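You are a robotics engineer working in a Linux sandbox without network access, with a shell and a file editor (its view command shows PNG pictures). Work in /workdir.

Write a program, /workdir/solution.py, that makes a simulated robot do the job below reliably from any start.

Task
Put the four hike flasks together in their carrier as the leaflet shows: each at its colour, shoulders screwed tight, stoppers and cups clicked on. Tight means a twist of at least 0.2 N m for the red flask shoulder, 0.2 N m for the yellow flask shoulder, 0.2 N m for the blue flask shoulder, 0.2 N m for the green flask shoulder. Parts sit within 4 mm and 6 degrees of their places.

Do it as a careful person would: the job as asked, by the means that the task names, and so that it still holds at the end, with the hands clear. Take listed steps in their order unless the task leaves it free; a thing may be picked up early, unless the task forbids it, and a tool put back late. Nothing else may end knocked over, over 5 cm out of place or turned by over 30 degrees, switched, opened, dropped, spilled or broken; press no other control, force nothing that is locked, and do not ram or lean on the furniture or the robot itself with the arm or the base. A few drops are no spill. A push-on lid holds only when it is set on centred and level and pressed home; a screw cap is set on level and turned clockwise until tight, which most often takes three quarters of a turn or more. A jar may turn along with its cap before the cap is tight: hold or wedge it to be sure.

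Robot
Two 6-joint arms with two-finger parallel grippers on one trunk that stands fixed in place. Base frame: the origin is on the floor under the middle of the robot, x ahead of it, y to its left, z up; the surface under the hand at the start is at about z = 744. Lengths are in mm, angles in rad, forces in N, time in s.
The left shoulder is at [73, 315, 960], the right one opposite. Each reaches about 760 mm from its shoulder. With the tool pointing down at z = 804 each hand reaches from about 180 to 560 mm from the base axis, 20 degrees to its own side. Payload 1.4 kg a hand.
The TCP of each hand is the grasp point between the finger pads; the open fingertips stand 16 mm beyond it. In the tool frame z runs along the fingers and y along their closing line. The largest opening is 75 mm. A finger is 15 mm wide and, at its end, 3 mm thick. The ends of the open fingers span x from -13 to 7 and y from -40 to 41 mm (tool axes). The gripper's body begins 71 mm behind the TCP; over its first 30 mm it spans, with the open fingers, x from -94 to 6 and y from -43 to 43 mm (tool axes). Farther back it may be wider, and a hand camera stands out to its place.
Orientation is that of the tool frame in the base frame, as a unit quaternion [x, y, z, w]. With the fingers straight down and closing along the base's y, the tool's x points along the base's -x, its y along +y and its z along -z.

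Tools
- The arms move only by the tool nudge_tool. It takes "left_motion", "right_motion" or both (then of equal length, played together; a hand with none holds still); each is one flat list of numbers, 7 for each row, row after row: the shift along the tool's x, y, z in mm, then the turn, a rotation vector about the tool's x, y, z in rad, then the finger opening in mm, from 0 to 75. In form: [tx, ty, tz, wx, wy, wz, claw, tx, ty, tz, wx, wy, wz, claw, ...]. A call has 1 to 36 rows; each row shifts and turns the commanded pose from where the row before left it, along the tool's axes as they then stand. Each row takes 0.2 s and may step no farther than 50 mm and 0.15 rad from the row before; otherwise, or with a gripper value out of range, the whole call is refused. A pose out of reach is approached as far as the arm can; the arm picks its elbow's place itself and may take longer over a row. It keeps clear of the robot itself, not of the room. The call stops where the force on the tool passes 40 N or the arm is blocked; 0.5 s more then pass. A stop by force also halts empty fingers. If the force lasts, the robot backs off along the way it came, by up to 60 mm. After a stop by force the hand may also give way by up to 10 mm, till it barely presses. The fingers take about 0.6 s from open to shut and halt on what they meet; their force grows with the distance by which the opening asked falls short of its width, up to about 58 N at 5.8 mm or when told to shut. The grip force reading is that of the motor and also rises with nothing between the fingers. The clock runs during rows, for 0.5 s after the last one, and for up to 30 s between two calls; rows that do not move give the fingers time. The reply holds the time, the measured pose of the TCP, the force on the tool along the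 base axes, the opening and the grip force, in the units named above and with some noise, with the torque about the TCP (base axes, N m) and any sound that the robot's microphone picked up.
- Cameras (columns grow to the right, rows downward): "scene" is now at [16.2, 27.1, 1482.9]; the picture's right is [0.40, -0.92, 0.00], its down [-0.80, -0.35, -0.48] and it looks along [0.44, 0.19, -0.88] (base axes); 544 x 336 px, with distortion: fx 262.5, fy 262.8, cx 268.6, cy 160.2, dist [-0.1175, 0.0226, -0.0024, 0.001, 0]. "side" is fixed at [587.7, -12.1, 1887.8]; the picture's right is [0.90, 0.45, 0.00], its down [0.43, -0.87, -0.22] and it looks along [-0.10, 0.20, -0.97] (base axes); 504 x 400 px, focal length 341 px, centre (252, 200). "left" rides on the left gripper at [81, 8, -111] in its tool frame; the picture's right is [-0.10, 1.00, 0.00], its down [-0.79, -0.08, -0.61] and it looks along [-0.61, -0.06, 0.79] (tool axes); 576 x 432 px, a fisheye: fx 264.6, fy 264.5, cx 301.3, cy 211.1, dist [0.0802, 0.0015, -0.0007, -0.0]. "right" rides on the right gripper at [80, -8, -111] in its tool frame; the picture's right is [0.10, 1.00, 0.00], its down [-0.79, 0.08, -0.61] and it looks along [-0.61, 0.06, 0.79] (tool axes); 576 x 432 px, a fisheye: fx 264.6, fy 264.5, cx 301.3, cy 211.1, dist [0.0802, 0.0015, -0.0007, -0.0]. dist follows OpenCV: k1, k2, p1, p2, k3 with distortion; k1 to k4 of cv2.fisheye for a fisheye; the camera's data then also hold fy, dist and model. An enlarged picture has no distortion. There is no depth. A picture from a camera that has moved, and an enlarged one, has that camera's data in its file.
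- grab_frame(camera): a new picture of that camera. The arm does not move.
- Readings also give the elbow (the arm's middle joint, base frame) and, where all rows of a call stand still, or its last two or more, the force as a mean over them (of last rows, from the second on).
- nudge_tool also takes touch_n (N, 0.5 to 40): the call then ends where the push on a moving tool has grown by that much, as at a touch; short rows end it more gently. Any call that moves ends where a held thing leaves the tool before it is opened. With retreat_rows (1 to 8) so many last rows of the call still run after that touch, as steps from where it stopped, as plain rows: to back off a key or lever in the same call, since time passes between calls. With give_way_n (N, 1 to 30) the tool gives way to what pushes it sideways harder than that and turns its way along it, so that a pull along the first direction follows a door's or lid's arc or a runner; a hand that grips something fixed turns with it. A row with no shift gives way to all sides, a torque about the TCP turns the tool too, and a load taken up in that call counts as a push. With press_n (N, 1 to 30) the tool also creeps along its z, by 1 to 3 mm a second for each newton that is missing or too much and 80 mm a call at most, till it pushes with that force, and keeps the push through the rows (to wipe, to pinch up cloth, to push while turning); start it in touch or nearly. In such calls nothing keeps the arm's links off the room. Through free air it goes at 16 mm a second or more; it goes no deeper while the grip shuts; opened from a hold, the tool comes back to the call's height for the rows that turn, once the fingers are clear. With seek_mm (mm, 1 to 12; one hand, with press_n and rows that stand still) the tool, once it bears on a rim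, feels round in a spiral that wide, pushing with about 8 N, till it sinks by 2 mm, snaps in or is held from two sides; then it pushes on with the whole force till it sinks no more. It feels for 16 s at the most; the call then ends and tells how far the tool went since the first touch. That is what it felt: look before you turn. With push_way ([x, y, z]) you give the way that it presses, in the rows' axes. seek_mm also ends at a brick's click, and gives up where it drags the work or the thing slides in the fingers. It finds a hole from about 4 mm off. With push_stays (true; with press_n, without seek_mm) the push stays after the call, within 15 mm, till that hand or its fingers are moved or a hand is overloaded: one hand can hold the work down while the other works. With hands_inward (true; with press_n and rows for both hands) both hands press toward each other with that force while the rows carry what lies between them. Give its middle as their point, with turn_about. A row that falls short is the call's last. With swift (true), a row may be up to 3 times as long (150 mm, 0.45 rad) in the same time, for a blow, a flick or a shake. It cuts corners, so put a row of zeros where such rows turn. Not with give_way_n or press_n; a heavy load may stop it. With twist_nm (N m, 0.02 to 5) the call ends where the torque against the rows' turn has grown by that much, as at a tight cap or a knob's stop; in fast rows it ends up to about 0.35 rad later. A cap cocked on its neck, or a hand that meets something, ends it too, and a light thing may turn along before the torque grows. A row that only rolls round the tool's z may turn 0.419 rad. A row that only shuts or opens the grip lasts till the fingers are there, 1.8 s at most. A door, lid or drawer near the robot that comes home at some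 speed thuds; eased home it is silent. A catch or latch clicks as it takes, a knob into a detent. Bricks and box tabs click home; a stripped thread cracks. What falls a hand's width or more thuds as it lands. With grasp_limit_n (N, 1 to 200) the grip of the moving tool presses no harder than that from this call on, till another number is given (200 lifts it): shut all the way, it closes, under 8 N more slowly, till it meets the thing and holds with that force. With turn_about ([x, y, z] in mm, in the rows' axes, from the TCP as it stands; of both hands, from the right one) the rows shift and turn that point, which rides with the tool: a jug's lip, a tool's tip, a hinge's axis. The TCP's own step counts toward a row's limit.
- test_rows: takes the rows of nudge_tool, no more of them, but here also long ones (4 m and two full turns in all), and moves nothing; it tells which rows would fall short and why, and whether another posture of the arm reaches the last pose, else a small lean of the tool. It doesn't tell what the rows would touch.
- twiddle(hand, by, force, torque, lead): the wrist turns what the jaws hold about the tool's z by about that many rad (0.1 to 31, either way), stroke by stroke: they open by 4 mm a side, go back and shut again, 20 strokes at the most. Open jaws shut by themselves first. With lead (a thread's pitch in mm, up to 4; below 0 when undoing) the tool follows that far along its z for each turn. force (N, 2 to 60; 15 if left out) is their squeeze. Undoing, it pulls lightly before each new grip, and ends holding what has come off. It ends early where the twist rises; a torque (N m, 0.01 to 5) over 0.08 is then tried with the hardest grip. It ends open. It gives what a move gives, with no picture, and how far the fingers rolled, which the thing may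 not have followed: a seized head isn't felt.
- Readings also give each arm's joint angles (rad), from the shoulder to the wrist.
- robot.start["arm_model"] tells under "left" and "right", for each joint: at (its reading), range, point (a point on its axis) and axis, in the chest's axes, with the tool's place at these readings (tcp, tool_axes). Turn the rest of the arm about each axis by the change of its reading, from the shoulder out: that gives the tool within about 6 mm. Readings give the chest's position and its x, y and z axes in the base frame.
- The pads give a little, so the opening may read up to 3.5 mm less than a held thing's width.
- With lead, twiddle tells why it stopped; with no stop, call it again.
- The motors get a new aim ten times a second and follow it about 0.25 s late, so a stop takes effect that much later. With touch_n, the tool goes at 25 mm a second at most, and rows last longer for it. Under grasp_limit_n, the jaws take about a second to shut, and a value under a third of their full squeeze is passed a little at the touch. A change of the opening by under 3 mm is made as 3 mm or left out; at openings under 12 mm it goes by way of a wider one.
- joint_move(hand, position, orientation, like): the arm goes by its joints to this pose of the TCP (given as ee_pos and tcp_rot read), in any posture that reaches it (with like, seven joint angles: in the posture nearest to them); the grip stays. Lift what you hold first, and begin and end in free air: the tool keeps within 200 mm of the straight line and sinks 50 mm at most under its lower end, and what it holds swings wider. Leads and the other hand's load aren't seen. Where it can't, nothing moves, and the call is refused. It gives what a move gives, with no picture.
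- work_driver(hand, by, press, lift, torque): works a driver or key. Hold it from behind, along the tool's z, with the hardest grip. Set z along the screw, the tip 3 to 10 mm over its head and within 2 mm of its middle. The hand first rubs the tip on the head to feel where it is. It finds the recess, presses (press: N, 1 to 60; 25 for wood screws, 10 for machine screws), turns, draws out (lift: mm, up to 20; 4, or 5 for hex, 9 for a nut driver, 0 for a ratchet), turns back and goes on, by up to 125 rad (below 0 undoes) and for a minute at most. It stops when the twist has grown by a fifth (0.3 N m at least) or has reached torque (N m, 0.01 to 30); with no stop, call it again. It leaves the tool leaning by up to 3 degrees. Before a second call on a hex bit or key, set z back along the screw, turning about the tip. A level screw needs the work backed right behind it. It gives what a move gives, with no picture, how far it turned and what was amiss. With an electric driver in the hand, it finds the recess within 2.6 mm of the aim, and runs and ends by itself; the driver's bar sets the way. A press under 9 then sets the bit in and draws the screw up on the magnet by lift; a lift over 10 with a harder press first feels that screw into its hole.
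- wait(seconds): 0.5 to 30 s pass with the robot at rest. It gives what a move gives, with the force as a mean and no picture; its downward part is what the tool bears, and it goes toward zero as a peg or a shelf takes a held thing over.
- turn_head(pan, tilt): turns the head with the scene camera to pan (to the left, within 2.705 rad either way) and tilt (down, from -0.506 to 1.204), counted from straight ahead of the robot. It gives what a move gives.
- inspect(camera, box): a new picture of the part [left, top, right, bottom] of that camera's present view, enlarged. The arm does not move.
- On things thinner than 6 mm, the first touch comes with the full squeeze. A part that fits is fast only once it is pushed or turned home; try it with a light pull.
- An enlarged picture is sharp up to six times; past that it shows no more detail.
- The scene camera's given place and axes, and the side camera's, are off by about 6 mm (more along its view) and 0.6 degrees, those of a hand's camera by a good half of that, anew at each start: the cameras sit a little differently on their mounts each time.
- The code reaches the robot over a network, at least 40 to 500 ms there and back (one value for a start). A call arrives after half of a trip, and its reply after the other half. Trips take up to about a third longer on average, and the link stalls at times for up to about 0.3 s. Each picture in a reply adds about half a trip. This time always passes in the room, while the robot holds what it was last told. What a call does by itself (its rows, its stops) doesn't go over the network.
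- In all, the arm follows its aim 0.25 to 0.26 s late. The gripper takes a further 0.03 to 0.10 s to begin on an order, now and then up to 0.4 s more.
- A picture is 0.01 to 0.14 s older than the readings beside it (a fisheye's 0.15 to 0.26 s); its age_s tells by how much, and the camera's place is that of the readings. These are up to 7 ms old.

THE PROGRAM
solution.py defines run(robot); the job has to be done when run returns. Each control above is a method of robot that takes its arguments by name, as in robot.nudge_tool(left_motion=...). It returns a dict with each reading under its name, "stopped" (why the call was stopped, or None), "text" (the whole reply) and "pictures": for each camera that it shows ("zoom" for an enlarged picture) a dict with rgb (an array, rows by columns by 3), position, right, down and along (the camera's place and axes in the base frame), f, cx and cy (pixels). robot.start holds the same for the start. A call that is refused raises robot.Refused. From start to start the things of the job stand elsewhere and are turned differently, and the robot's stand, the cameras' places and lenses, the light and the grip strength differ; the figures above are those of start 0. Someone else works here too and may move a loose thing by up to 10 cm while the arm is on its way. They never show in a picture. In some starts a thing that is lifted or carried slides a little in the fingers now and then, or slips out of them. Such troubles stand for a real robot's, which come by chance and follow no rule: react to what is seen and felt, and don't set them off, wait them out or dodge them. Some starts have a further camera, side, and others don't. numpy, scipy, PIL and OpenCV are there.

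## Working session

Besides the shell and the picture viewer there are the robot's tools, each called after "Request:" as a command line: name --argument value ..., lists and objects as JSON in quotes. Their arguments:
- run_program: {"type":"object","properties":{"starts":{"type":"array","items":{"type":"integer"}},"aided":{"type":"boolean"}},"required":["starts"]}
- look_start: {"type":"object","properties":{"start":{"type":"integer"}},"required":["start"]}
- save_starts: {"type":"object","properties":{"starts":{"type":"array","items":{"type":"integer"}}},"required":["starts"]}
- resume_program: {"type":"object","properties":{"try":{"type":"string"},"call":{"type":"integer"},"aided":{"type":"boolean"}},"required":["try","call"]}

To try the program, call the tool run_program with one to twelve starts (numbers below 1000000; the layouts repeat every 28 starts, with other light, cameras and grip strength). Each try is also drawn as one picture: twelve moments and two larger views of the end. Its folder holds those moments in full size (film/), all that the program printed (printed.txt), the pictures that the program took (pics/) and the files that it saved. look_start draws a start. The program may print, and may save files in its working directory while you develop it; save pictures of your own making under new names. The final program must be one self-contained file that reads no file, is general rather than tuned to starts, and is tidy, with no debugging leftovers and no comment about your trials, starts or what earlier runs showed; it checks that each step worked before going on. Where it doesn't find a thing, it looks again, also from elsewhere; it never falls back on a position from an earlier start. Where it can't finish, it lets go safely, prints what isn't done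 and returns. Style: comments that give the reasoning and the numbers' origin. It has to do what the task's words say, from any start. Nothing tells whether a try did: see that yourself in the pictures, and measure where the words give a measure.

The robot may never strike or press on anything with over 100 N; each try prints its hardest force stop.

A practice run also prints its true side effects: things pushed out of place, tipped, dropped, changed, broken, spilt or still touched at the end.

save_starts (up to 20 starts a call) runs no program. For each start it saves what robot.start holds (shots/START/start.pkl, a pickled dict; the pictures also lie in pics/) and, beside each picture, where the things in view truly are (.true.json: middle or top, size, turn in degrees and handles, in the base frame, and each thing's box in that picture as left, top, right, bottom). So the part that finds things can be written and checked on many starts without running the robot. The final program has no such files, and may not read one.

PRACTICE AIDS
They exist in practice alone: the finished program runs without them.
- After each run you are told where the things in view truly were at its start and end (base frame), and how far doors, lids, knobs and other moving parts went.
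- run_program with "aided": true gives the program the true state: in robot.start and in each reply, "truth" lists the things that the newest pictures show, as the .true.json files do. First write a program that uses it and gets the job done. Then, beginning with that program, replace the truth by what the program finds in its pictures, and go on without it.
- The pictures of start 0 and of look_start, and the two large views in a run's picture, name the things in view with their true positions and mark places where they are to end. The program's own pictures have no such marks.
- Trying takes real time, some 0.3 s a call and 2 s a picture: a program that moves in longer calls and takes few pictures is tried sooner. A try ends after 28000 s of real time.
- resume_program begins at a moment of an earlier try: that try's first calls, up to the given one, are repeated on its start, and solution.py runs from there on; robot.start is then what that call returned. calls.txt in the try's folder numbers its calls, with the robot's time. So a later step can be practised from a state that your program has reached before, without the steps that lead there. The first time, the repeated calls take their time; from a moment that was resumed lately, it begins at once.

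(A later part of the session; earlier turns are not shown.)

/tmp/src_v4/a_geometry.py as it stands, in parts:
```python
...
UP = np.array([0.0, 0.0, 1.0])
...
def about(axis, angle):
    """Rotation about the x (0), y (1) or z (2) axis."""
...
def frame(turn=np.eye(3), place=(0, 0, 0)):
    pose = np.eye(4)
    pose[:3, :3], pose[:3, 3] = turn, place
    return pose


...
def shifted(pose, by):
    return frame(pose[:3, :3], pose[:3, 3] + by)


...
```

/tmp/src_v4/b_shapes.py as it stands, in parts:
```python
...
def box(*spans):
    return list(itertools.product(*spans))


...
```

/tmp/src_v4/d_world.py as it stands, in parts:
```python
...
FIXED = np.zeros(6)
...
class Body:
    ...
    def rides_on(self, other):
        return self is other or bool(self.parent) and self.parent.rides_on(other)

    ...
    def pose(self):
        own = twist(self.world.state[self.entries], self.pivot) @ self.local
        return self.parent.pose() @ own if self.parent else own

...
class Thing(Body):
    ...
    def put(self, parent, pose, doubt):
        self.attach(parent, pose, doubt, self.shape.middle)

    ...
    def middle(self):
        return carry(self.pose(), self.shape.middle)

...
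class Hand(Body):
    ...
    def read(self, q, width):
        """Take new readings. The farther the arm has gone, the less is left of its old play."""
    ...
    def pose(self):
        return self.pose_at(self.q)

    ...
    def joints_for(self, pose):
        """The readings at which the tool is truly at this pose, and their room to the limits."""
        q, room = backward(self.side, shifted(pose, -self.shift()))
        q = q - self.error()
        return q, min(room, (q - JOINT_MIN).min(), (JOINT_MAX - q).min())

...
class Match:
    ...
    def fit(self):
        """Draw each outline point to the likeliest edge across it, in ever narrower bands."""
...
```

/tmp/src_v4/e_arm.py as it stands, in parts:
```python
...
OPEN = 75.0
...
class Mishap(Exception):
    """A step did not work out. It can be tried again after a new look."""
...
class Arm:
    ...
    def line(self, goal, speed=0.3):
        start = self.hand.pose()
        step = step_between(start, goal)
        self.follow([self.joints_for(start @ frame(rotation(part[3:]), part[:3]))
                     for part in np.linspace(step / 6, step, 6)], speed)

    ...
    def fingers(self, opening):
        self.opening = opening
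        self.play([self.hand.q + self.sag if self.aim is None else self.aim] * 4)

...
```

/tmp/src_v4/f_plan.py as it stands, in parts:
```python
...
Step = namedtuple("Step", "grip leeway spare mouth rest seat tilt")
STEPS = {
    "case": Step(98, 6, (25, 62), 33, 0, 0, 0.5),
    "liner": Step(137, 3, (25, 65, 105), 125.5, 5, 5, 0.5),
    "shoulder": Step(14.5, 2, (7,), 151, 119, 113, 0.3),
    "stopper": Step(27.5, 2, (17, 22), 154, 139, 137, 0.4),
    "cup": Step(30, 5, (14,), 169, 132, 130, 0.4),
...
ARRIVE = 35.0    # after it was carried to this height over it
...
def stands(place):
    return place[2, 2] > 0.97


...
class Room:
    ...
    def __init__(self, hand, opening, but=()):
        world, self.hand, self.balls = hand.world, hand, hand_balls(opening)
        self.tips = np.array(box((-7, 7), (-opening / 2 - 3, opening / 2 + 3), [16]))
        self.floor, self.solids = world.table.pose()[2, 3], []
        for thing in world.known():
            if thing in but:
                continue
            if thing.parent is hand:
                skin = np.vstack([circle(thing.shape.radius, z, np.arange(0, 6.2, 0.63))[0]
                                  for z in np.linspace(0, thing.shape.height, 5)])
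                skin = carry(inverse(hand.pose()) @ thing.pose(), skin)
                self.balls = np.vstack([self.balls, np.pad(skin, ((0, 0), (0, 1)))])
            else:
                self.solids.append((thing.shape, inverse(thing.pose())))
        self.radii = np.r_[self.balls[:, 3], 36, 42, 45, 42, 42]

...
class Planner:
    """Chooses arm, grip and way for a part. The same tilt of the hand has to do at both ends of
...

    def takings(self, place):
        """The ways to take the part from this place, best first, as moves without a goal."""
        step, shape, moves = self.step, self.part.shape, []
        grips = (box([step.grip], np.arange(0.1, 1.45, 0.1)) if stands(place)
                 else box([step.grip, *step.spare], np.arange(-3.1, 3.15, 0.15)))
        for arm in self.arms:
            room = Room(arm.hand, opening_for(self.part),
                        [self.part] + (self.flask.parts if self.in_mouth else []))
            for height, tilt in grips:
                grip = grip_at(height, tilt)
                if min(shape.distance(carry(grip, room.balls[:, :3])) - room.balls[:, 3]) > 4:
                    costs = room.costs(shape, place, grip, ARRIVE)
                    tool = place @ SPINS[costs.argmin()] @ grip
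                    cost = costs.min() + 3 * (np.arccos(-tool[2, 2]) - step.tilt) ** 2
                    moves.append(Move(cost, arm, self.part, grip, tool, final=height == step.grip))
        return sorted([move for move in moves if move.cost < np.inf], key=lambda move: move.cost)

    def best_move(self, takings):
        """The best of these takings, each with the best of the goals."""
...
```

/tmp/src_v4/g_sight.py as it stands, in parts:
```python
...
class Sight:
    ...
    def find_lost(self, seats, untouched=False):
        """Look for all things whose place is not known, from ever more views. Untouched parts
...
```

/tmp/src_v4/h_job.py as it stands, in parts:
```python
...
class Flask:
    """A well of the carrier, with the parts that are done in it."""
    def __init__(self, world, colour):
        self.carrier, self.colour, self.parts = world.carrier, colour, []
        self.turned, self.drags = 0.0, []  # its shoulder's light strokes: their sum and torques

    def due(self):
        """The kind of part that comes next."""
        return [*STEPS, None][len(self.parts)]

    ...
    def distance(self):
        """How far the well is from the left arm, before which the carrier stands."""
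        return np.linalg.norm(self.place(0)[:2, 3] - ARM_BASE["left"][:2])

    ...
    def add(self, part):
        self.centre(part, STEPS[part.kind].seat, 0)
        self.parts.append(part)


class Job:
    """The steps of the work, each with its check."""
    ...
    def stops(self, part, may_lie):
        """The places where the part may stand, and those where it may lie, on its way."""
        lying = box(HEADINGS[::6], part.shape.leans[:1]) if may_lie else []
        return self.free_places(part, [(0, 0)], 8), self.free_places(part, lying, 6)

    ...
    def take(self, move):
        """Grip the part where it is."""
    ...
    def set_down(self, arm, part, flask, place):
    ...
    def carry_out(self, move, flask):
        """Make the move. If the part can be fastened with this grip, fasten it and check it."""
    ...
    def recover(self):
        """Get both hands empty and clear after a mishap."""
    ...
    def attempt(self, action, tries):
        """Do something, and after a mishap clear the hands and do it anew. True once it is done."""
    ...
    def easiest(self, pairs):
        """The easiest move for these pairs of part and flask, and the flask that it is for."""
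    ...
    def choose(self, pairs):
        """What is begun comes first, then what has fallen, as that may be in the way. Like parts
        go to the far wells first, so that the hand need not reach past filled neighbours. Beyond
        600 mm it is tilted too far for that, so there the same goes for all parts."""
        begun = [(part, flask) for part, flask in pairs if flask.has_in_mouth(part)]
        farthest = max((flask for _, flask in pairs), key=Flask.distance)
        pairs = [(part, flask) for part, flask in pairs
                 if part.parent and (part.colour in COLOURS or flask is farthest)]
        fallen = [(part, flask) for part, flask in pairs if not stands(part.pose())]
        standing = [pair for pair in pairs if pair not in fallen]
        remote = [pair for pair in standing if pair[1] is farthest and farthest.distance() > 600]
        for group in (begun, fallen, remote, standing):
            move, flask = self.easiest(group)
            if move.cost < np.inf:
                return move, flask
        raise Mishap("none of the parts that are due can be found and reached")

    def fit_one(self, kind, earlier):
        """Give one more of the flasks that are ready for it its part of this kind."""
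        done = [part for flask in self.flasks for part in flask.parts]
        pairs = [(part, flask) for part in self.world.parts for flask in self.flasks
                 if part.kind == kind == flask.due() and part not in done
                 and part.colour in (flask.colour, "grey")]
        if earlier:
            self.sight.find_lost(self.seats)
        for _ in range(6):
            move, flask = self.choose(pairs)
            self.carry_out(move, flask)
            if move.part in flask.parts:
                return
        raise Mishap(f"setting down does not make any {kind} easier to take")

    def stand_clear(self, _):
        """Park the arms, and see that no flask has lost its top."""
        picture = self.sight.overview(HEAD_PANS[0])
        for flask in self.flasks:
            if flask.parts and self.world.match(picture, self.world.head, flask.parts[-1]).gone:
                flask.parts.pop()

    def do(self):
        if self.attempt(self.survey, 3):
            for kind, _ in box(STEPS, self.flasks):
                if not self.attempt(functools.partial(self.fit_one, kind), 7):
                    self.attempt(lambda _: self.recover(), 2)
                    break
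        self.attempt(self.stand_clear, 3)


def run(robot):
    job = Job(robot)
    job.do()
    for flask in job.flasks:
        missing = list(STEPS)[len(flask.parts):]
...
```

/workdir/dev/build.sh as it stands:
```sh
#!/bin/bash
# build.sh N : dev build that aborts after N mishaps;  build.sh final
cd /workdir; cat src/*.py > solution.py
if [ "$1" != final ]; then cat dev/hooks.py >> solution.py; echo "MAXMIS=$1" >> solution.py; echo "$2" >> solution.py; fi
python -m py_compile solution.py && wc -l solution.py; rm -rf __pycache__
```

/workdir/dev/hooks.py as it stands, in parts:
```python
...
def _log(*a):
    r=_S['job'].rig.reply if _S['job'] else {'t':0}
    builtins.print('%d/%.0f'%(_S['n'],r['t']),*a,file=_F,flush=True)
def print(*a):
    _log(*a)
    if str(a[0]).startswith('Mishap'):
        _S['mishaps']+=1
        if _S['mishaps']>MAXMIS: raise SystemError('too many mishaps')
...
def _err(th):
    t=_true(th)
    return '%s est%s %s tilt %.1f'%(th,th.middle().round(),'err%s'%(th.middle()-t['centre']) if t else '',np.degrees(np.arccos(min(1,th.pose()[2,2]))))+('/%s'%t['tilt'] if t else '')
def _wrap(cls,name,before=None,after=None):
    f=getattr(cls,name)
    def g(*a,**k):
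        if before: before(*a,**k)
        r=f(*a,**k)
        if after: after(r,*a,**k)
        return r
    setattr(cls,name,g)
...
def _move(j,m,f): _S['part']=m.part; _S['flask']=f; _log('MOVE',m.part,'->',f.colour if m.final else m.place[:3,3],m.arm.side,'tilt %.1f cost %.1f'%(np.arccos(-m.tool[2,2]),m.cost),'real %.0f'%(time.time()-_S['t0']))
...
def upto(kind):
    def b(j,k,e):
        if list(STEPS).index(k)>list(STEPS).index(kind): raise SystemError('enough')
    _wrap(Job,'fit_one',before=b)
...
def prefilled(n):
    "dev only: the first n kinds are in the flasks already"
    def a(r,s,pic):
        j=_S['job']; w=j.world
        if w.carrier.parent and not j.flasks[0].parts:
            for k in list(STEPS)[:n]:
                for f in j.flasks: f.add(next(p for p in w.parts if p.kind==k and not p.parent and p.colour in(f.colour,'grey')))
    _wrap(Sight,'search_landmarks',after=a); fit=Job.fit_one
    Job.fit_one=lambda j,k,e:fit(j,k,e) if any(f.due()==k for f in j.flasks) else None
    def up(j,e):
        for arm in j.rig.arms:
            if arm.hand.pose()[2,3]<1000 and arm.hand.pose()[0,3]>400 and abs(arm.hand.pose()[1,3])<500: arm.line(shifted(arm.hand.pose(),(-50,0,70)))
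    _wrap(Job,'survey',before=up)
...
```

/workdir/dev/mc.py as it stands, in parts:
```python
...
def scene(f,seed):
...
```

```bash
cd /workdir; cat > dev/mc2.py <<'E'
__name__='x'; exec(open('dev/mc.py').read())
O=[o for o in pickle.load(open('/tmp/mc%s.pkl'%sys.argv[1],'rb')) if o[3]==np.inf]
for f,seed,kind,_,at,c,up in O:
    j,p,fl=scene(f,seed); w=j.world
    def best(gone=(),fine=False):
        known=w.known; w.known=lambda:[t for t in known() if not any(t.rides_on(g) for g in gone)]
        P=Planner(j.rig.arms,p,fl)
        if fine and not stands(p.pose()): P.step=P.step._replace(spare={'case':(10,25,43,62,80,112),'liner':(12,25,45,65,85,105),'shoulder':(4,7,11,22),'stopper':(17,22),'cup':(6,14,22,38)}[kind])
        T=P.takings(p.pose()); del w.known; return round(T[0].cost) if T else 99
    near=lambda T:sorted(T,key=lambda t:np.linalg.norm((t.middle()-at)[:2]))
    loose=near([t for t in w.parts if t.parent is w.table and t is not p])[:3]; cases=near([x.parts[0] for x in j.flasks if x.parts])
    print('%-8s'%kind,seed,at[:2].round().astype(int),(at-c)[:2].round().astype(int),round(up),'fine',best(fine=True),'loose',min([best([t]) for t in loose]+[99]),'flask',min([best([t]) for t in cases[:3]]+[99]),'allflasks',best(cases),'all',best(cases+loose))
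E
(python dev/mc2.py 0 > /tmp/a0 & python dev/mc2.py 1 > /tmp/a1; wait); cat /tmp/a0 /tmp/a1 | sort > /tmp/a2; python - <<'E'
import re,collections
C=collections.defaultdict(collections.Counter)
for l in open('/tmp/a2'):
    k=l.split()[0]; d={a:int(b) for a,b in re.findall(r'(fine|loose|flask|allflasks|all) (\d+)',l)}
    C[k][next((a for a in('fine','loose','flask','allflasks','all') if d[a]<15),'none')]+=1
for k in C: print(k,dict(C[k]))
E
grep "all 99" /tmp/a2 | cut -c1-45
```

```text
case {'loose': 5, 'flask': 2, 'none': 9, 'fine': 3}
cup {'allflasks': 2, 'none': 1, 'flask': 2}
liner {'allflasks': 7, 'none': 10, 'loose': 3, 'flask': 5, 'fine': 2}
shoulder {'loose': 1, 'allflasks': 1, 'flask': 4}
stopper {'none': 21, 'flask': 8, 'allflasks': 1, 'loose': 2}
case     1013 [643 313] [ 79 121] 0 fine 99 l
case     1035 [655 132] [ 91 -60] 0 fine 99 l
case     13048 [730 717] [172 470] 0 fine 99 
case     15008 [783 318] [152 113] 0 fine 99 
case     15024 [778 423] [147 218] 0 fine 99 
case     15049 [771 266] [140  61] 0 fine 99 
case     15051 [752 288] [121  83] 0 fine 99 
case     22019 [780 648] [238 428] 0 fine 99 
case     26056 [730 210] [108  37] 0 fine 99 
case     5017 [705 309] [118   5] 0 fine 8 lo
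cup      14003 [711  12] [ 86 -21] 0 fine 99 
liner    10039 [691 189] [101  -3] 0 fine 99 
liner    10040 [700 116] [109 -76] 0 fine 99 
liner    1037 [691  55] [ 127 -138] 0 fine 99
liner    11033 [655 138] [ 88 -45] 0 fine 99 
liner    2005 [676 110] [ 119 -106] 0 fine 99
liner    22030 [652 288] [110  68] 0 fine 99 
liner    24056 [579 -61] [ 80 -88] 0 fine 99 
liner    6025 [693 274] [111  10] 0 fine 99 l
liner    9015 [658 406] [ 98 128] 0 fine 99 l
stopper  10009 [516 231] [-75  39] 0 fine 99 
stopper  1027 [642 152] [ 78 -41] 0 fine 99 l
stopper  11011 [625  32] [  59 -151] -1 fine 
stopper  13029 [472 309] [-86  62] 0 fine 99 
stopper  14041 [ 718 -156] [  93 -189] 0 fine
stopper  15018 [775 256] [144  51] -1 fine 99
stopper  15032 [726 339] [ 95 134] -1 fine 99
stopper  15044 [556 164] [-75 -41] 0 fine 99 
stopper  15056 [707  73] [  76 -132] -1 fine 
stopper  19052 [571 127] [-69 -41] 0 fine 99 
stopper  2015 [633 158] [ 76 -59] 0 fine 99 l
stopper  22056 [452 136] [-90 -84] 0 fine 99 
stopper  26039 [690  -3] [  69 -176] 0 fine 9
stopper  4057 [581 380] [ 43 183] 0 fine 99 l
stopper  5027 [526 357] [-62  52] 0 fine 99 l
stopper  53 [568 184] [75 -6] 0 fine 99 loose
stopper  7057 [421 178] [-74 -40] 0 fine 99 l
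stopper  8007 [417  60] [-83 -85] 0 fine 99 l
stopper  9046 [635 294] [75 16] 0 fine 99 loo
stopper  9056 [479 280] [-81   2] 0 fine 99 l
```

```bash
cd /workdir; cat dev/ed.py; python - <<'E'
def sub(f,a,b):
    s=open(f).read(); assert s.count(a)==1,(s.count(a),a); open(f,'w').write(s.replace(a,b))
P,J='src/f_plan.py','src/h_job.py'
sub(P,'''Step(98, 6, (25, 62), 33''','''Step(98, 6, (25, 43, 62, 80), 33''')
sub(P,'''Step(137, 3, (25, 65, 105), 125.5''','''Step(137, 3, (25, 45, 65, 85, 105), 125.5''')
sub(P,'''            if thing.parent is hand:
                skin''','''            if thing.rides_on(hand):
                skin''')
sub(P,'''    def takings(self, place):
        """The ways to take the part from this place, best first, as moves without a goal."""''',
'''    def takings(self, place, gone=()):
        """The ways to take the part from this place, were some things gone: moves without a goal,
        the best first."""''')
sub(P,'''                        [self.part] + (self.flask.parts if self.in_mouth else []))''',
'''                        [self.part, *gone] + (self.flask.parts if self.in_mouth else []))''')
s=open(P).read().rstrip('\n')
open(P,'w').write(s+'''

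    def move_aside(self, standing, lying, gone):
        """The best move to any of these places, were some things gone. Lying means a stop more."""
        self.goals = [(None, np.inf), *box(standing, [0]), *box(lying, [6])]
        return self.best_move(self.takings(self.part.pose(), gone))


''')
sub(J,'''        self.turned, self.drags = 0.0, []  # its''','''        self.riders = []                   # the parts that are out of the well with its case
        self.turned, self.drags = 0.0, []  # its''')
sub(J,'''        self.parts.append(part)
''','''        self.parts, self.riders = [*self.parts, part, *self.riders], []

    def take_out(self):
        self.parts, self.riders = [], self.parts[1:]
''')
sub(J,'''            move, flask = self.easiest(group)
            if move.cost < np.inf:
                return move, flask
        raise Mishap("none of the parts that are due can be found and reached")

    def fit_one(self, kind, earlier):
        """Give one more of the flasks that are ready for it its part of this kind."""
        done = [part for flask in self.flasks for part in flask.parts]
        pairs = [(part, flask) for part in self.world.parts for flask in self.flasks
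                 if part.kind == kind == flask.due() and part not in done
                 and part.colour in (flask.colour, "grey")]
        if earlier:
            self.sight.find_lost(self.seats)
        for _ in range(6):
            move, flask = self.choose(pairs)
            self.carry_out(move, flask)
''','''            move, flask = self.easiest(group)
            if move.cost < np.inf:
                break
        return move, flask

    def way_aside(self, part, gone=()):
        """The best move of the part to a free place, were these parts or whole flasks gone."""
        gone = [other for other in self.world.parts if any(map(other.rides_on, gone))]
        return Planner(self.rig.arms, part, self.flasks[0]).move_aside(
            *self.stops(part, not stands(part.pose())), gone)

    def in_way_of(self, part):
        """Those of the five nearest loose parts and flasks that make the part hard to take."""
        supports = self.world.table, self.world.carrier
        near = sorted([other for other in self.world.parts
                       if other is not part and other.parent in supports],
                      key=lambda other: other.distance(part.middle()))[:5]
        bearable = self.way_aside(part, near).cost + 8
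        for other in near[::-1]:
            if self.way_aside(part, set(near) - {other}).cost <= bearable:
                near.remove(other)
        return near

    def dig_out(self, part):
        """Bring a part that no hand can get at into the open, and first whatever is in its way.
        A flask is lifted by its case, which then is the next to be due."""
        waiting = self.in_way_of(part) + [part]
        while waiting:
            move = min(map(self.way_aside, waiting[:-1] or waiting), key=lambda move: move.cost)
            if move.cost == np.inf:
                raise Mishap(f"no hand can get at the {part}")
            waiting.remove(move.part)
            self.take(move)
            rise = ARRIVE
            for flask in self.flasks:
                if move.part in flask.parts:
                    flask.take_out()
                    rise += STEPS["case"].mouth
            move.arm.line(shifted(move.arm.hand.pose(), rise * UP))
            self.set_down(move.arm, move.part, self.flasks[0], move.place)

    def fit_one(self, earlier):
        """Give one of the least complete flasks its next part, or else bring that within reach."""
        kind = min(self.flasks, key=lambda flask: len(flask.parts)).due()
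        done = [part for flask in self.flasks for part in flask.parts]
        pairs = [(part, flask) for part in self.world.parts for flask in self.flasks
                 if part.kind == kind == flask.due() and part not in done
                 and part.colour in (flask.colour, "grey")]
        if earlier:
            self.sight.find_lost(self.seats)
        found = [part for part, _ in pairs if part.parent]
        if not found:
            raise Mishap(f"no {kind} that is due is to be seen")
        for _ in range(6):
            move, flask = self.choose(pairs)
            if move.cost == np.inf:
                return self.dig_out(found[0])
            self.carry_out(move, flask)
''')
sub(J,'''            for kind, _ in box(STEPS, self.flasks):
                if not self.attempt(functools.partial(self.fit_one, kind), 7):
                    self.attempt(lambda _: self.recover(), 2)
                    break
''','''            for _ in range(len(self.world.parts) + 8):  # the spare turns are for digging out
                if not any(map(Flask.due, self.flasks)):
                    break
                if not self.attempt(self.fit_one, 7):
                    self.attempt(lambda _: self.recover(), 2)
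                    break
''')
H='dev/hooks.py'
sub(H,'''    def b(j,k,e):
        if list(STEPS).index(k)>list(STEPS).index(kind)''','''    def b(j,e):
        if min(len(f.parts) for f in j.flasks)>list(STEPS).index(kind)''')
s=open(H).read().replace("    Job.fit_one=lambda j,k,e:fit(j,k,e) if any(f.due()==k for f in j.flasks) else None\n","")
s+='''def _dig(j,p): _log('DIG',_err(p)); _S['dig']=1
def _tk(j,m):
    if _S.get('dig'): _move(j,m,j.flasks[0])
_wrap(Job,'dig_out',before=_dig); _wrap(Job,'take',before=_tk); _wrap(Job,'fit_one',before=lambda *a:_S.update(dig=0))
_wrap(Job,'in_way_of',after=lambda r,j,p:_log('  in way',*r))
'''
open(H,'w').write(s)
E
grep -n "functools" src/*.py; cat > dev/mc3.py <<'E'
__name__='x'; exec(open('dev/mc.py').read())
O=[o for o in pickle.load(open('/tmp/mc%s.pkl'%sys.argv[1],'rb')) if o[3]==np.inf]
for f,seed,kind,_,at,c,up in O:
    j,p,fl=scene(f,seed); w=j.world; t=time.time(); log=[]
    waiting=j.in_way_of(p)+[p]; ok=True
    while waiting:
        m=min(map(j.way_aside,waiting[:-1] or waiting),key=lambda m:m.cost)
        if m.cost==np.inf: ok=False; log.append('stuck at %s'%[str(x) for x in waiting]); break
        waiting.remove(m.part); log.append('%s:%.0f/%.1f'%(m.part,m.cost,np.arccos(-m.tool[2,2])))
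        for x in j.flasks:
            if m.part in x.parts: x.take_out(); log[-1]+='+%d'%len(x.riders)
        m.part.put(w.table,m.place,FIXED)
    print('OK ' if ok else 'NO ',kind,seed,(at-c)[:2].round().astype(int),'%.0fs'%(time.time()-t),*log,flush=True)
E
(timeout 560 python dev/mc3.py 0 > /tmp/a0 & timeout 560 python dev/mc3.py 1 > /tmp/a1; wait); cat /tmp/a0 /tmp/a1 | sort > /tmp/a2; cut -c1-3 /tmp/a2 | uniq -c; grep OK /tmp/a2 | awk 'NR%2'; grep NO /tmp/a2 | grep -E ":|', '"
```

```text
import glob
def sub(a,b,n=1):
    hit=[f for f in sorted(glob.glob('/workdir/src/*.py')) if a in open(f).read()]
    assert len(hit)==1,(len(hit),a[:80]); s=open(hit[0]).read(); assert n==0 or s.count(a)==n,(s.count(a),a[:80]); open(hit[0],'w').write(s.replace(a,b))
def between(a,z,b):
    """replace from the start of a up to (not including) z"""
    hit=[f for f in sorted(glob.glob('/workdir/src/*.py')) if a in open(f).read()]
    assert len(hit)==1,(len(hit),a[:80]); s=open(hit[0]).read(); assert s.count(a)==1,a; i=s.index(a); j=s.index(z,i+len(a)) if z else len(s); open(hit[0],'w').write(s[:i]+b+s[j:])
src/a_geometry.py:7:import functools
src/c_vision.py:52:    @functools.cached_property
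src/c_vision.py:56:    @functools.cached_property
     43 NO 
     46 OK 
OK  case 10027 [ -9 385] 11s red case:1/0.7 yellow case:7/0.9
OK  case 1047 [114  39] 7s red case:0/0.6+0 green case:5/0.7
OK  case 2020 [152 398] 5s green case:1/0.6 blue case:11/0.9
OK  case 22021 [206 368] 4s green case:11/1.1
OK  case 5017 [118   5] 3s yellow case:17/0.8
OK  cup 14048 [ 110 -112] 2s green case:8/1.0+4 blue cup:12/1.0
OK  cup 9023 [ 91 -64] 3s green case:9/1.0+4 blue case:8/0.8+3 blue cup:4/0.6
OK  liner 10014 [122 -63] 6s green case:2/0.9+0 blue case:2/0.7+0 yellow case:1/0.6+0 liner:21/0.8
OK  liner 10058 [  99 -156] 4s green case:2/0.9+0 liner:17/1.1
OK  liner 1036 [124 -64] 6s blue case:1/0.5+0 liner:15/0.5
OK  liner 12037 [ 126 -104] 7s yellow case:2/0.5+0 blue case:7/0.6+1 green case:6/0.6+1 liner:10/0.7
OK  liner 22024 [  31 -196] 10s green case:7/0.7+1 liner:7/0.3
OK  liner 4022 [102  46] 7s yellow case:2/0.4+0 liner:17/0.5
OK  liner 4039 [  83 -122] 6s blue case:1/0.4+0 green case:6/0.6+1 liner:23/0.5
OK  liner 9001 [157 192] 4s liner:10/1.0
OK  liner 9048 [ 159 -136] 5s green case:7/0.5+1 liner:9/0.9
OK  shoulder 14021 [117 -83] 4s green case:6/0.7+1 blue case:7/0.8+1 green shoulder:18/1.0
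OK  shoulder 22028 [143 -51] 7s blue case:7/0.4+1 yellow case:7/0.6+2 blue shoulder:18/0.8
OK  shoulder 9042 [ 54 200] 8s red case:7/0.6+1 red shoulder:9/0.6
OK  stopper 1034 [118 166] 11s red case:7/0.7+2 stopper:13/0.3
OK  stopper 16006 [-123   60] 13s stopper:1/0.2 stopper:10/0.5
OK  stopper 3008 [ 92 142] 8s red case:8/0.6+3 stopper:11/0.1
OK  stopper 4019 [ 70 -37] 6s red case:8/0.6+3 yellow case:7/0.6+2 blue case:8/0.7+3 stopper:27/0.7
```

```bash
cd /workdir; dev/build.sh 2 "upto('case'); RESUME='/workdir/runs/066_start571/state0103.pkl'; after_drop(1)"
```

```text
2334 solution.py
```

Request:
resume_program --try "065_start571" --call 127 --aided true

```text
start 571: the program ran to its end; ended at 1006 s after 305 calls; force stops 0; side effects: none; picture: runs/068_start571/film.png
truly, at the start (base frame, mm): flask carrier middle [564.0, 183.0, 766.0], turned -94.0 degrees; red flask case middle [532.0, 427.0, 809.0], turned -112.0 degrees; flask liner middle [654.0, -100.0, 819.0], turned 138.0 degrees; yellow flask case middle [686.0, 232.0, 809.0], turned 124.0 degrees; flask liner middle [513.0, -95.0, 819.0], turned 133.0 degrees; blue flask case middle [465.0, 535.0, 809.0], turned -61.0 degrees; flask liner middle [449.0, -315.0, 819.0], turned -75.0 degrees; green flask case middle [745.0, 436.0, 809.0], turned 117.0 degrees; flask liner middle [773.0, -224.0, 819.0], turned -130.0 degrees; red flask shoulder middle [367.0, 520.0, 766.0], turned 110.0 degrees; flask stopper middle [448.0, 277.0, 761.0], turned -95.0 degrees; red flask cup middle [386.0, -225.0, 770.0], turned 27.0 degrees; yellow flask shoulder middle [345.0, 274.0, 766.0], turned -50.0 degrees; flask stopper middle [466.0, 206.0, 761.0], turned -8.0 degrees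; yellow flask cup middle [408.0, -72.0, 770.0], turned -93.0 degrees; blue flask shoulder middle [496.0, 666.0, 766.0], turned -24.0 degrees
truly, at the end (base frame, mm): flask carrier middle [564.0, 183.0, 766.0], turned -94.0 degrees; red flask case middle [582.0, 302.0, 816.0], turned -174.0 degrees; flask liner middle [654.0, -100.0, 819.0], turned 138.0 degrees; yellow flask case middle [577.0, 222.0, 816.0], turned -13.0 degrees; flask liner middle [513.0, -95.0, 819.0], turned 133.0 degrees; blue flask case middle [570.0, 142.0, 816.0], turned -108.0 degrees; flask liner middle [449.0, -315.0, 819.0], turned -75.0 degrees; green flask case middle [566.0, 63.0, 816.0], turned 138.0 degrees; flask liner middle [773.0, -224.0, 819.0], turned -130.0 degrees; red flask shoulder middle [367.0, 520.0, 766.0], turned 110.0 degrees; flask stopper middle [448.0, 277.0, 761.0], turned -95.0 degrees; red flask cup middle [386.0, -225.0, 770.0], turned 27.0 degrees; yellow flask shoulder middle [345.0, 274.0, 766.0], turned -50.0 degrees; flask stopper middle [466.0, 206.0, 761.0], turned -8.0 degrees; yellow flask cup middle [408.0, -72.0, 770.0], turned -93.0 degrees; blue flask shoulder middle [496.0, 666.0, 766.0], turned -24.0 degrees
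enough
[1, 1, 1, 1] mishaps 0 real 548 cpu 111 MB 813 1 1 2
```

```bash
cd /workdir; grep -E "DIG|in way|MOVE|Mishap|DONE|TEXT" $(ls -d runs/*_start571 | tail -1)/log.txt | cut -c1-170
```

```text
196/483 MOVE green case -> green left tilt 1.0 cost 7.3 real 141
223/560 DONE green case TRUE rel well [0.  0.  0.4] tilt 0
223/560 DIG yellow case est[699. 320. 774.] err[ 5.1  1.5 -2.3] tilt 91.9/90
223/560   in way red case
223/560 MOVE red case -> [455.  350.  743.9] left tilt 0.6 cost 0.6 real 200
246/620 MOVE yellow case -> [482.4 455.  774.1] left tilt 0.7 cost 8.7 real 242
266/667   TRUE MOVE (3, 'yellow flask case') [546.0, 457.0, 778.0] -> [545.0, 453.0, 776.0] 90
268/670 MOVE yellow case -> [423.7 629.3 774.6] left tilt 0.4 cost 11.1 real 300
298/765 DONE yellow case yellow case est[454. 575. 775.] err[ 4.9  2.1 -1.4] tilt 90.0/90
298/765 MOVE yellow case -> yellow left tilt 0.6 cost 6.1 real 367
375/920 DONE yellow case TRUE rel well [0.  0.  0.4] tilt 0
375/920 MOVE red case -> red left tilt 0.5 cost 1.5 real 482
407/1005 DONE red case TRUE rel well [0.  0.  0.4] tilt 0
```

```bash
cd /workdir; awk -F/ '$1>298 && $1<=375' runs/068_start571/log.txt | grep -E "closed|lined|inserted|SLID|look" | cut -c1-150 | head -24; cat >> dev/hooks.py <<'E'
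def drop_behind(kind,nth=1,by=70):
    "dev only: let the nth part of this kind fall behind the carrier"
    seen=[]
    def a(tool,j,arm,part,flask,place,final):
        if final and part.kind==kind and part not in seen:
            seen.append(part)
            if len(seen)==nth:
                for d,t in ((by,0),(by,.2),(by,.4),(by-20,.4)):
                    T=shifted(tool,(d,0,45+STEPS[kind].mouth-STEPS[kind].seat))@frame(about(1,-t))
                    if arm.hand.joints_for(T)[1]>0: break
                arm.line(T); _log('  FORCED DROP',part,part.middle()); arm.fingers(OPEN); raise Mishap('dropped it')
    _wrap(Job,'carry_to',after=a)
E
dev/build.sh 5 "upto('liner'); drop_behind('liner',3,80); MAXREAL=3600"
```

```text
301/772   look 5/5 yellow case est[454. 574. 775.] err[ 5.   1.2 -1.4] tilt 90.0/90
305/782   look 5/5 yellow case est[454. 574. 775.] err[ 4.9  1.5 -1.4] tilt 90.0/90
309/795   closed 59.0 pad in part [-1.8 -0.  97.5] yellow case est[455. 575. 775.] err[ 5.5  0.9 -1.5] tilt 90.0/90
313/805   look 8/8 yellow case:0.87 yellow case est[580. 230. 884.] err[ 5.9  0.  -2.8] tilt 1.0/1
314/805   look 7/8 yellow case:0.88 yellow case est[580. 230. 884.] err[ 5.8  0.  -2.5] tilt 0.9/1
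318/815   look 8/8 yellow case:0.81 yellow case est[579. 223. 856.] err[ 5.3  0.1 -1.6] tilt 0.6/1
320/819   look 7/8 yellow case:0.87 yellow case est[580. 221. 857.] err[ 5.4 -0.2 -1.9] tilt 0.2/1
320/819   lined case TRUE rel well [-1.8 -1.2 43.4] tilt 1
323/834   inserted [ 0.2 -1.3] TRUE rel well [-1.8 -0.2  0.4] tilt 1
327/840   look 7/8 yellow case est[580. 222. 813.] err[ 3.4  0.2 -2.6] tilt 0.1/0
333/858   look 16/16
337/864   look 20/20
341/870   look 13/13
345/874   look 19/19
349/880   look 18/19
355/893   look 17/17
359/900   look 21/21
363/904   look 19/19
367/909   look 10/10
371/914   look 17/18
375/920   look 6/6
2346 solution.py
```

Request:
run_program --starts '[0,3,4,8]' --aided true

```text
start 0: the program ran to its end; ended at 1186 s after 480 calls; force stops 0; side effects: none; picture: runs/069_start0/film.png
truly, at the start (base frame, mm): flask carrier middle [492.0, 189.0, 764.0], turned -88.0 degrees; red flask case middle [518.0, 518.0, 807.0], turned 1.0 degrees; flask liner middle [502.0, -258.0, 817.0], turned 17.0 degrees; yellow flask case middle [533.0, 414.0, 807.0], turned 107.0 degrees; flask liner middle [607.0, 141.0, 817.0], turned 63.0 degrees; blue flask case middle [328.0, 557.0, 807.0], turned -89.0 degrees; flask liner middle [491.0, -172.0, 817.0], turned -16.0 degrees; green flask case middle [625.0, 663.0, 807.0], turned 148.0 degrees; flask liner middle [509.0, -71.0, 817.0], turned -71.0 degrees; red flask shoulder middle [311.0, 469.0, 764.0], turned -5.0 degrees; flask stopper middle [426.0, 406.0, 759.0], turned 69.0 degrees; red flask cup middle [332.0, -217.0, 768.0], turned -93.0 degrees; yellow flask shoulder middle [275.0, 269.0, 764.0], turned 17.0 degrees; flask stopper middle [365.0, 265.0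, 759.0], turned -75.0 degrees; yellow flask cup middle [307.0, -98.0, 768.0], turned 30.0 degrees; blue flask shoulder middle [236.0, 580.0, 764.0], turned -11.0 degrees
truly, at the end (base frame, mm): flask carrier middle [492.0, 189.0, 764.0], turned -88.0 degrees; red flask case middle [497.0, 309.0, 814.0], turned -2.0 degrees; flask liner middle [496.0, 309.0, 829.0], turned 72.0 degrees; yellow flask case middle [500.0, 230.0, 814.0], turned 12.0 degrees; flask liner middle [507.0, 71.0, 829.0], turned 45.0 degrees; blue flask case middle [503.0, 150.0, 814.0], turned -160.0 degrees; flask liner middle [501.0, 230.0, 830.0], turned -142.0 degrees; green flask case middle [507.0, 70.0, 814.0], turned 150.0 degrees; flask liner middle [503.0, 151.0, 829.0], turned -70.0 degrees; red flask shoulder middle [311.0, 469.0, 764.0], turned -5.0 degrees; flask stopper middle [426.0, 406.0, 759.0], turned 69.0 degrees; red flask cup middle [332.0, -217.0, 768.0], turned -93.0 degrees; yellow flask shoulder middle [275.0, 269.0, 764.0], turned 17.0 degrees; flask stopper middle [365.0, 265.0, 759.0], turned -75.0 degrees; yellow flask cup middle [307.0, -98.0, 768.0], turned 30.0 degrees; blue flask shoulder middle [236.0, 580.0, 764.0], turned -11.0 degrees
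enough
[2, 2, 2, 2] mishaps 1 real 1214 cpu 320 MB 888 1 1 2

start 3: the program ran to its end; ended at 2726 s after 1269 calls; force stops 0; side effects: none; picture: runs/069_start3/film.png
truly, at the start (base frame, mm): flask carrier middle [477.0, 232.0, 760.0], turned -96.0 degrees; red flask case middle [462.0, 704.0, 802.0], turned -84.0 degrees; flask liner middle [596.0, 123.0, 813.0], turned -50.0 degrees; yellow flask case middle [606.0, 231.0, 802.0], turned -140.0 degrees; flask liner middle [517.0, -139.0, 813.0], turned -43.0 degrees; blue flask case middle [449.0, 574.0, 802.0], turned 100.0 degrees; flask liner middle [445.0, -41.0, 813.0], turned 139.0 degrees; green flask case middle [511.0, 452.0, 802.0], turned -122.0 degrees; flask liner middle [468.0, -243.0, 813.0], turned -54.0 degrees; red flask shoulder middle [354.0, 490.0, 760.0], turned -99.0 degrees; flask stopper middle [389.0, 333.0, 755.0], turned -89.0 degrees; red flask cup middle [295.0, -231.0, 763.0], turned 0.0 degrees; yellow flask shoulder middle [315.0, 302.0, 760.0], turned -166.0 degrees; flask stopper middle [307.0, 223.0, 755.0], turned -75.0 degrees; yellow flask cup middle [358.0, -88.0, 763.0], turned -93.0 degrees; blue flask shoulder middle [352.0, 588.0, 760.0], turned 4.0 degrees
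truly, at the end (base frame, mm): flask carrier middle [477.0, 232.0, 760.0], turned -96.0 degrees; red flask case middle [499.0, 350.0, 809.0], turned -113.0 degrees; flask liner middle [499.0, 349.0, 825.0], turned 12.0 degrees; yellow flask case middle [491.0, 270.0, 809.0], turned -72.0 degrees; flask liner middle [592.0, 298.0, 762.0], turned -33.0 degrees; blue flask case middle [482.0, 191.0, 809.0], turned 56.0 degrees; flask liner middle [474.0, 112.0, 825.0], turned 142.0 degrees; green flask case middle [473.0, 111.0, 809.0], turned 119.0 degrees; flask liner middle [483.0, 191.0, 825.0], turned -26.0 degrees; red flask shoulder middle [354.0, 490.0, 760.0], turned -99.0 degrees; flask stopper middle [389.0, 333.0, 755.0], turned -89.0 degrees; red flask cup middle [295.0, -231.0, 763.0], turned 0.0 degrees; yellow flask shoulder middle [315.0, 302.0, 760.0], turned -166.0 degrees; flask stopper middle [307.0, 223.0, 755.0], turned -75.0 degrees; yellow flask cup middle [358.0, -88.0, 763.0], turned -93.0 degrees; blue flask shoulder middle [352.0, 588.0, 760.0], turned 4.0 degrees
too many mishaps
[2, 1, 2, 2] mishaps 6 real 2745 cpu 1032 MB 1088 1 1 2

start 4: the program ran to its end; ended at 2474 s after 1109 calls; force stops 0; side effects: none; picture: runs/069_start4/film.png
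truly, at the start (base frame, mm): flask carrier middle [538.0, 193.0, 765.0], turned -95.0 degrees; red flask case middle [391.0, 705.0, 807.0], turned 124.0 degrees; flask liner middle [633.0, 28.0, 818.0], turned 144.0 degrees; yellow flask case middle [656.0, 300.0, 807.0], turned 67.0 degrees; flask liner middle [493.0, -166.0, 818.0], turned 94.0 degrees; blue flask case middle [628.0, 645.0, 807.0], turned -108.0 degrees; flask liner middle [636.0, 120.0, 818.0], turned 32.0 degrees; green flask case middle [563.0, 456.0, 807.0], turned -93.0 degrees; flask liner middle [395.0, -84.0, 818.0], turned 83.0 degrees; red flask shoulder middle [365.0, 477.0, 765.0], turned -72.0 degrees; flask stopper middle [440.0, 288.0, 760.0], turned -71.0 degrees; red flask cup middle [321.0, -175.0, 768.0], turned -92.0 degrees; yellow flask shoulder middle [337.0, 241.0, 765.0], turned -77.0 degrees; flask stopper middle [449.0, 221.0, 760.0], turned 24.0 degrees; yellow flask cup middle [301.0, -82.0, 768.0], turned -65.0 degrees; blue flask shoulder middle [517.0, 599.0, 765.0], turned -112.0 degrees
truly, at the end (base frame, mm): flask carrier middle [537.0, 193.0, 765.0], turned -95.0 degrees; red flask case middle [557.0, 313.0, 814.0], turned 70.0 degrees; flask liner middle [556.0, 313.0, 830.0], turned 145.0 degrees; yellow flask case middle [549.0, 228.0, 816.0], turned 84.0 degrees; flask liner middle [616.0, 280.0, 811.0], turned 127.0 degrees; blue flask case middle [543.0, 153.0, 814.0], turned -149.0 degrees; flask liner middle [542.0, 153.0, 830.0], turned 8.0 degrees; green flask case middle [537.0, 74.0, 814.0], turned -127.0 degrees; flask liner middle [537.0, 75.0, 830.0], turned 99.0 degrees; red flask shoulder middle [365.0, 477.0, 765.0], turned -72.0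 degrees; flask stopper middle [440.0, 288.0, 760.0], turned -71.0 degrees; red flask cup middle [321.0, -175.0, 768.0], turned -92.0 degrees; yellow flask shoulder middle [337.0, 241.0, 765.0], turned -77.0 degrees; flask stopper middle [449.0, 221.0, 760.0], turned 24.0 degrees; yellow flask cup middle [301.0, -82.0, 768.0], turned -65.0 degrees; blue flask shoulder middle [517.0, 599.0, 765.0], turned -112.0 degrees
too many mishaps
[2, 1, 2, 2] mishaps 6 real 2339 cpu 782 MB 912 1 1 2

start 8: the program ran to its end; ended at 2792 s after 1118 calls; force stops 0; side effects: none; picture: runs/069_start8/film.png
truly, at the start (base frame, mm): flask carrier middle [501.0, 144.0, 766.0], turned -94.0 degrees; red flask case middle [562.0, 397.0, 809.0], turned -58.0 degrees; flask liner middle [625.0, -232.0, 819.0], turned 104.0 degrees; yellow flask case middle [518.0, 546.0, 809.0], turned -94.0 degrees; flask liner middle [546.0, -152.0, 819.0], turned -131.0 degrees; blue flask case middle [678.0, 410.0, 809.0], turned -76.0 degrees; flask liner middle [614.0, 17.0, 819.0], turned 12.0 degrees; green flask case middle [622.0, 238.0, 809.0], turned 134.0 degrees; flask liner middle [510.0, -293.0, 819.0], turned 37.0 degrees; red flask shoulder middle [339.0, 423.0, 766.0], turned 148.0 degrees; flask stopper middle [411.0, 280.0, 761.0], turned -109.0 degrees; red flask cup middle [369.0, -252.0, 770.0], turned -55.0 degrees; yellow flask shoulder middle [298.0, 198.0, 766.0], turned -112.0 degrees; flask stopper middle [397.0, 214.0, 761.0], turned -81.0 degrees; yellow flask cup middle [436.0, -123.0, 770.0], turned 75.0 degrees; blue flask shoulder middle [359.0, 618.0, 766.0], turned -50.0 degrees
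truly, at the end (base frame, mm): flask carrier middle [502.0, 145.0, 766.0], turned -94.0 degrees; red flask case middle [521.0, 263.0, 816.0], turned -68.0 degrees; flask liner middle [625.0, -232.0, 819.0], turned 104.0 degrees; yellow flask case middle [515.0, 184.0, 816.0], turned -75.0 degrees; flask liner middle [720.0, 317.0, 769.0], turned 0.0 degrees; blue flask case middle [509.0, 104.0, 816.0], turned -90.0 degrees; flask liner middle [510.0, 104.0, 831.0], turned -5.0 degrees; green flask case middle [504.0, 24.0, 816.0], turned 92.0 degrees; flask liner middle [504.0, 24.0, 831.0], turned -44.0 degrees; red flask shoulder middle [339.0, 423.0, 766.0], turned 148.0 degrees; flask stopper middle [411.0, 280.0, 761.0], turned -109.0 degrees; red flask cup middle [356.0, -249.0, 770.0], turned -61.0 degrees; yellow flask shoulder middle [298.0, 198.0, 766.0], turned -112.0 degrees; flask stopper middle [397.0, 214.0, 761.0], turned -81.0 degrees; yellow flask cup middle [436.0, -123.0, 770.0], turned 75.0 degrees; blue flask shoulder middle [359.0, 618.0, 766.0], turned -50.0 degrees
too many mishaps
[1, 1, 2, 2] mishaps 6 real 2561 cpu 740 MB 867 1 1 2
```

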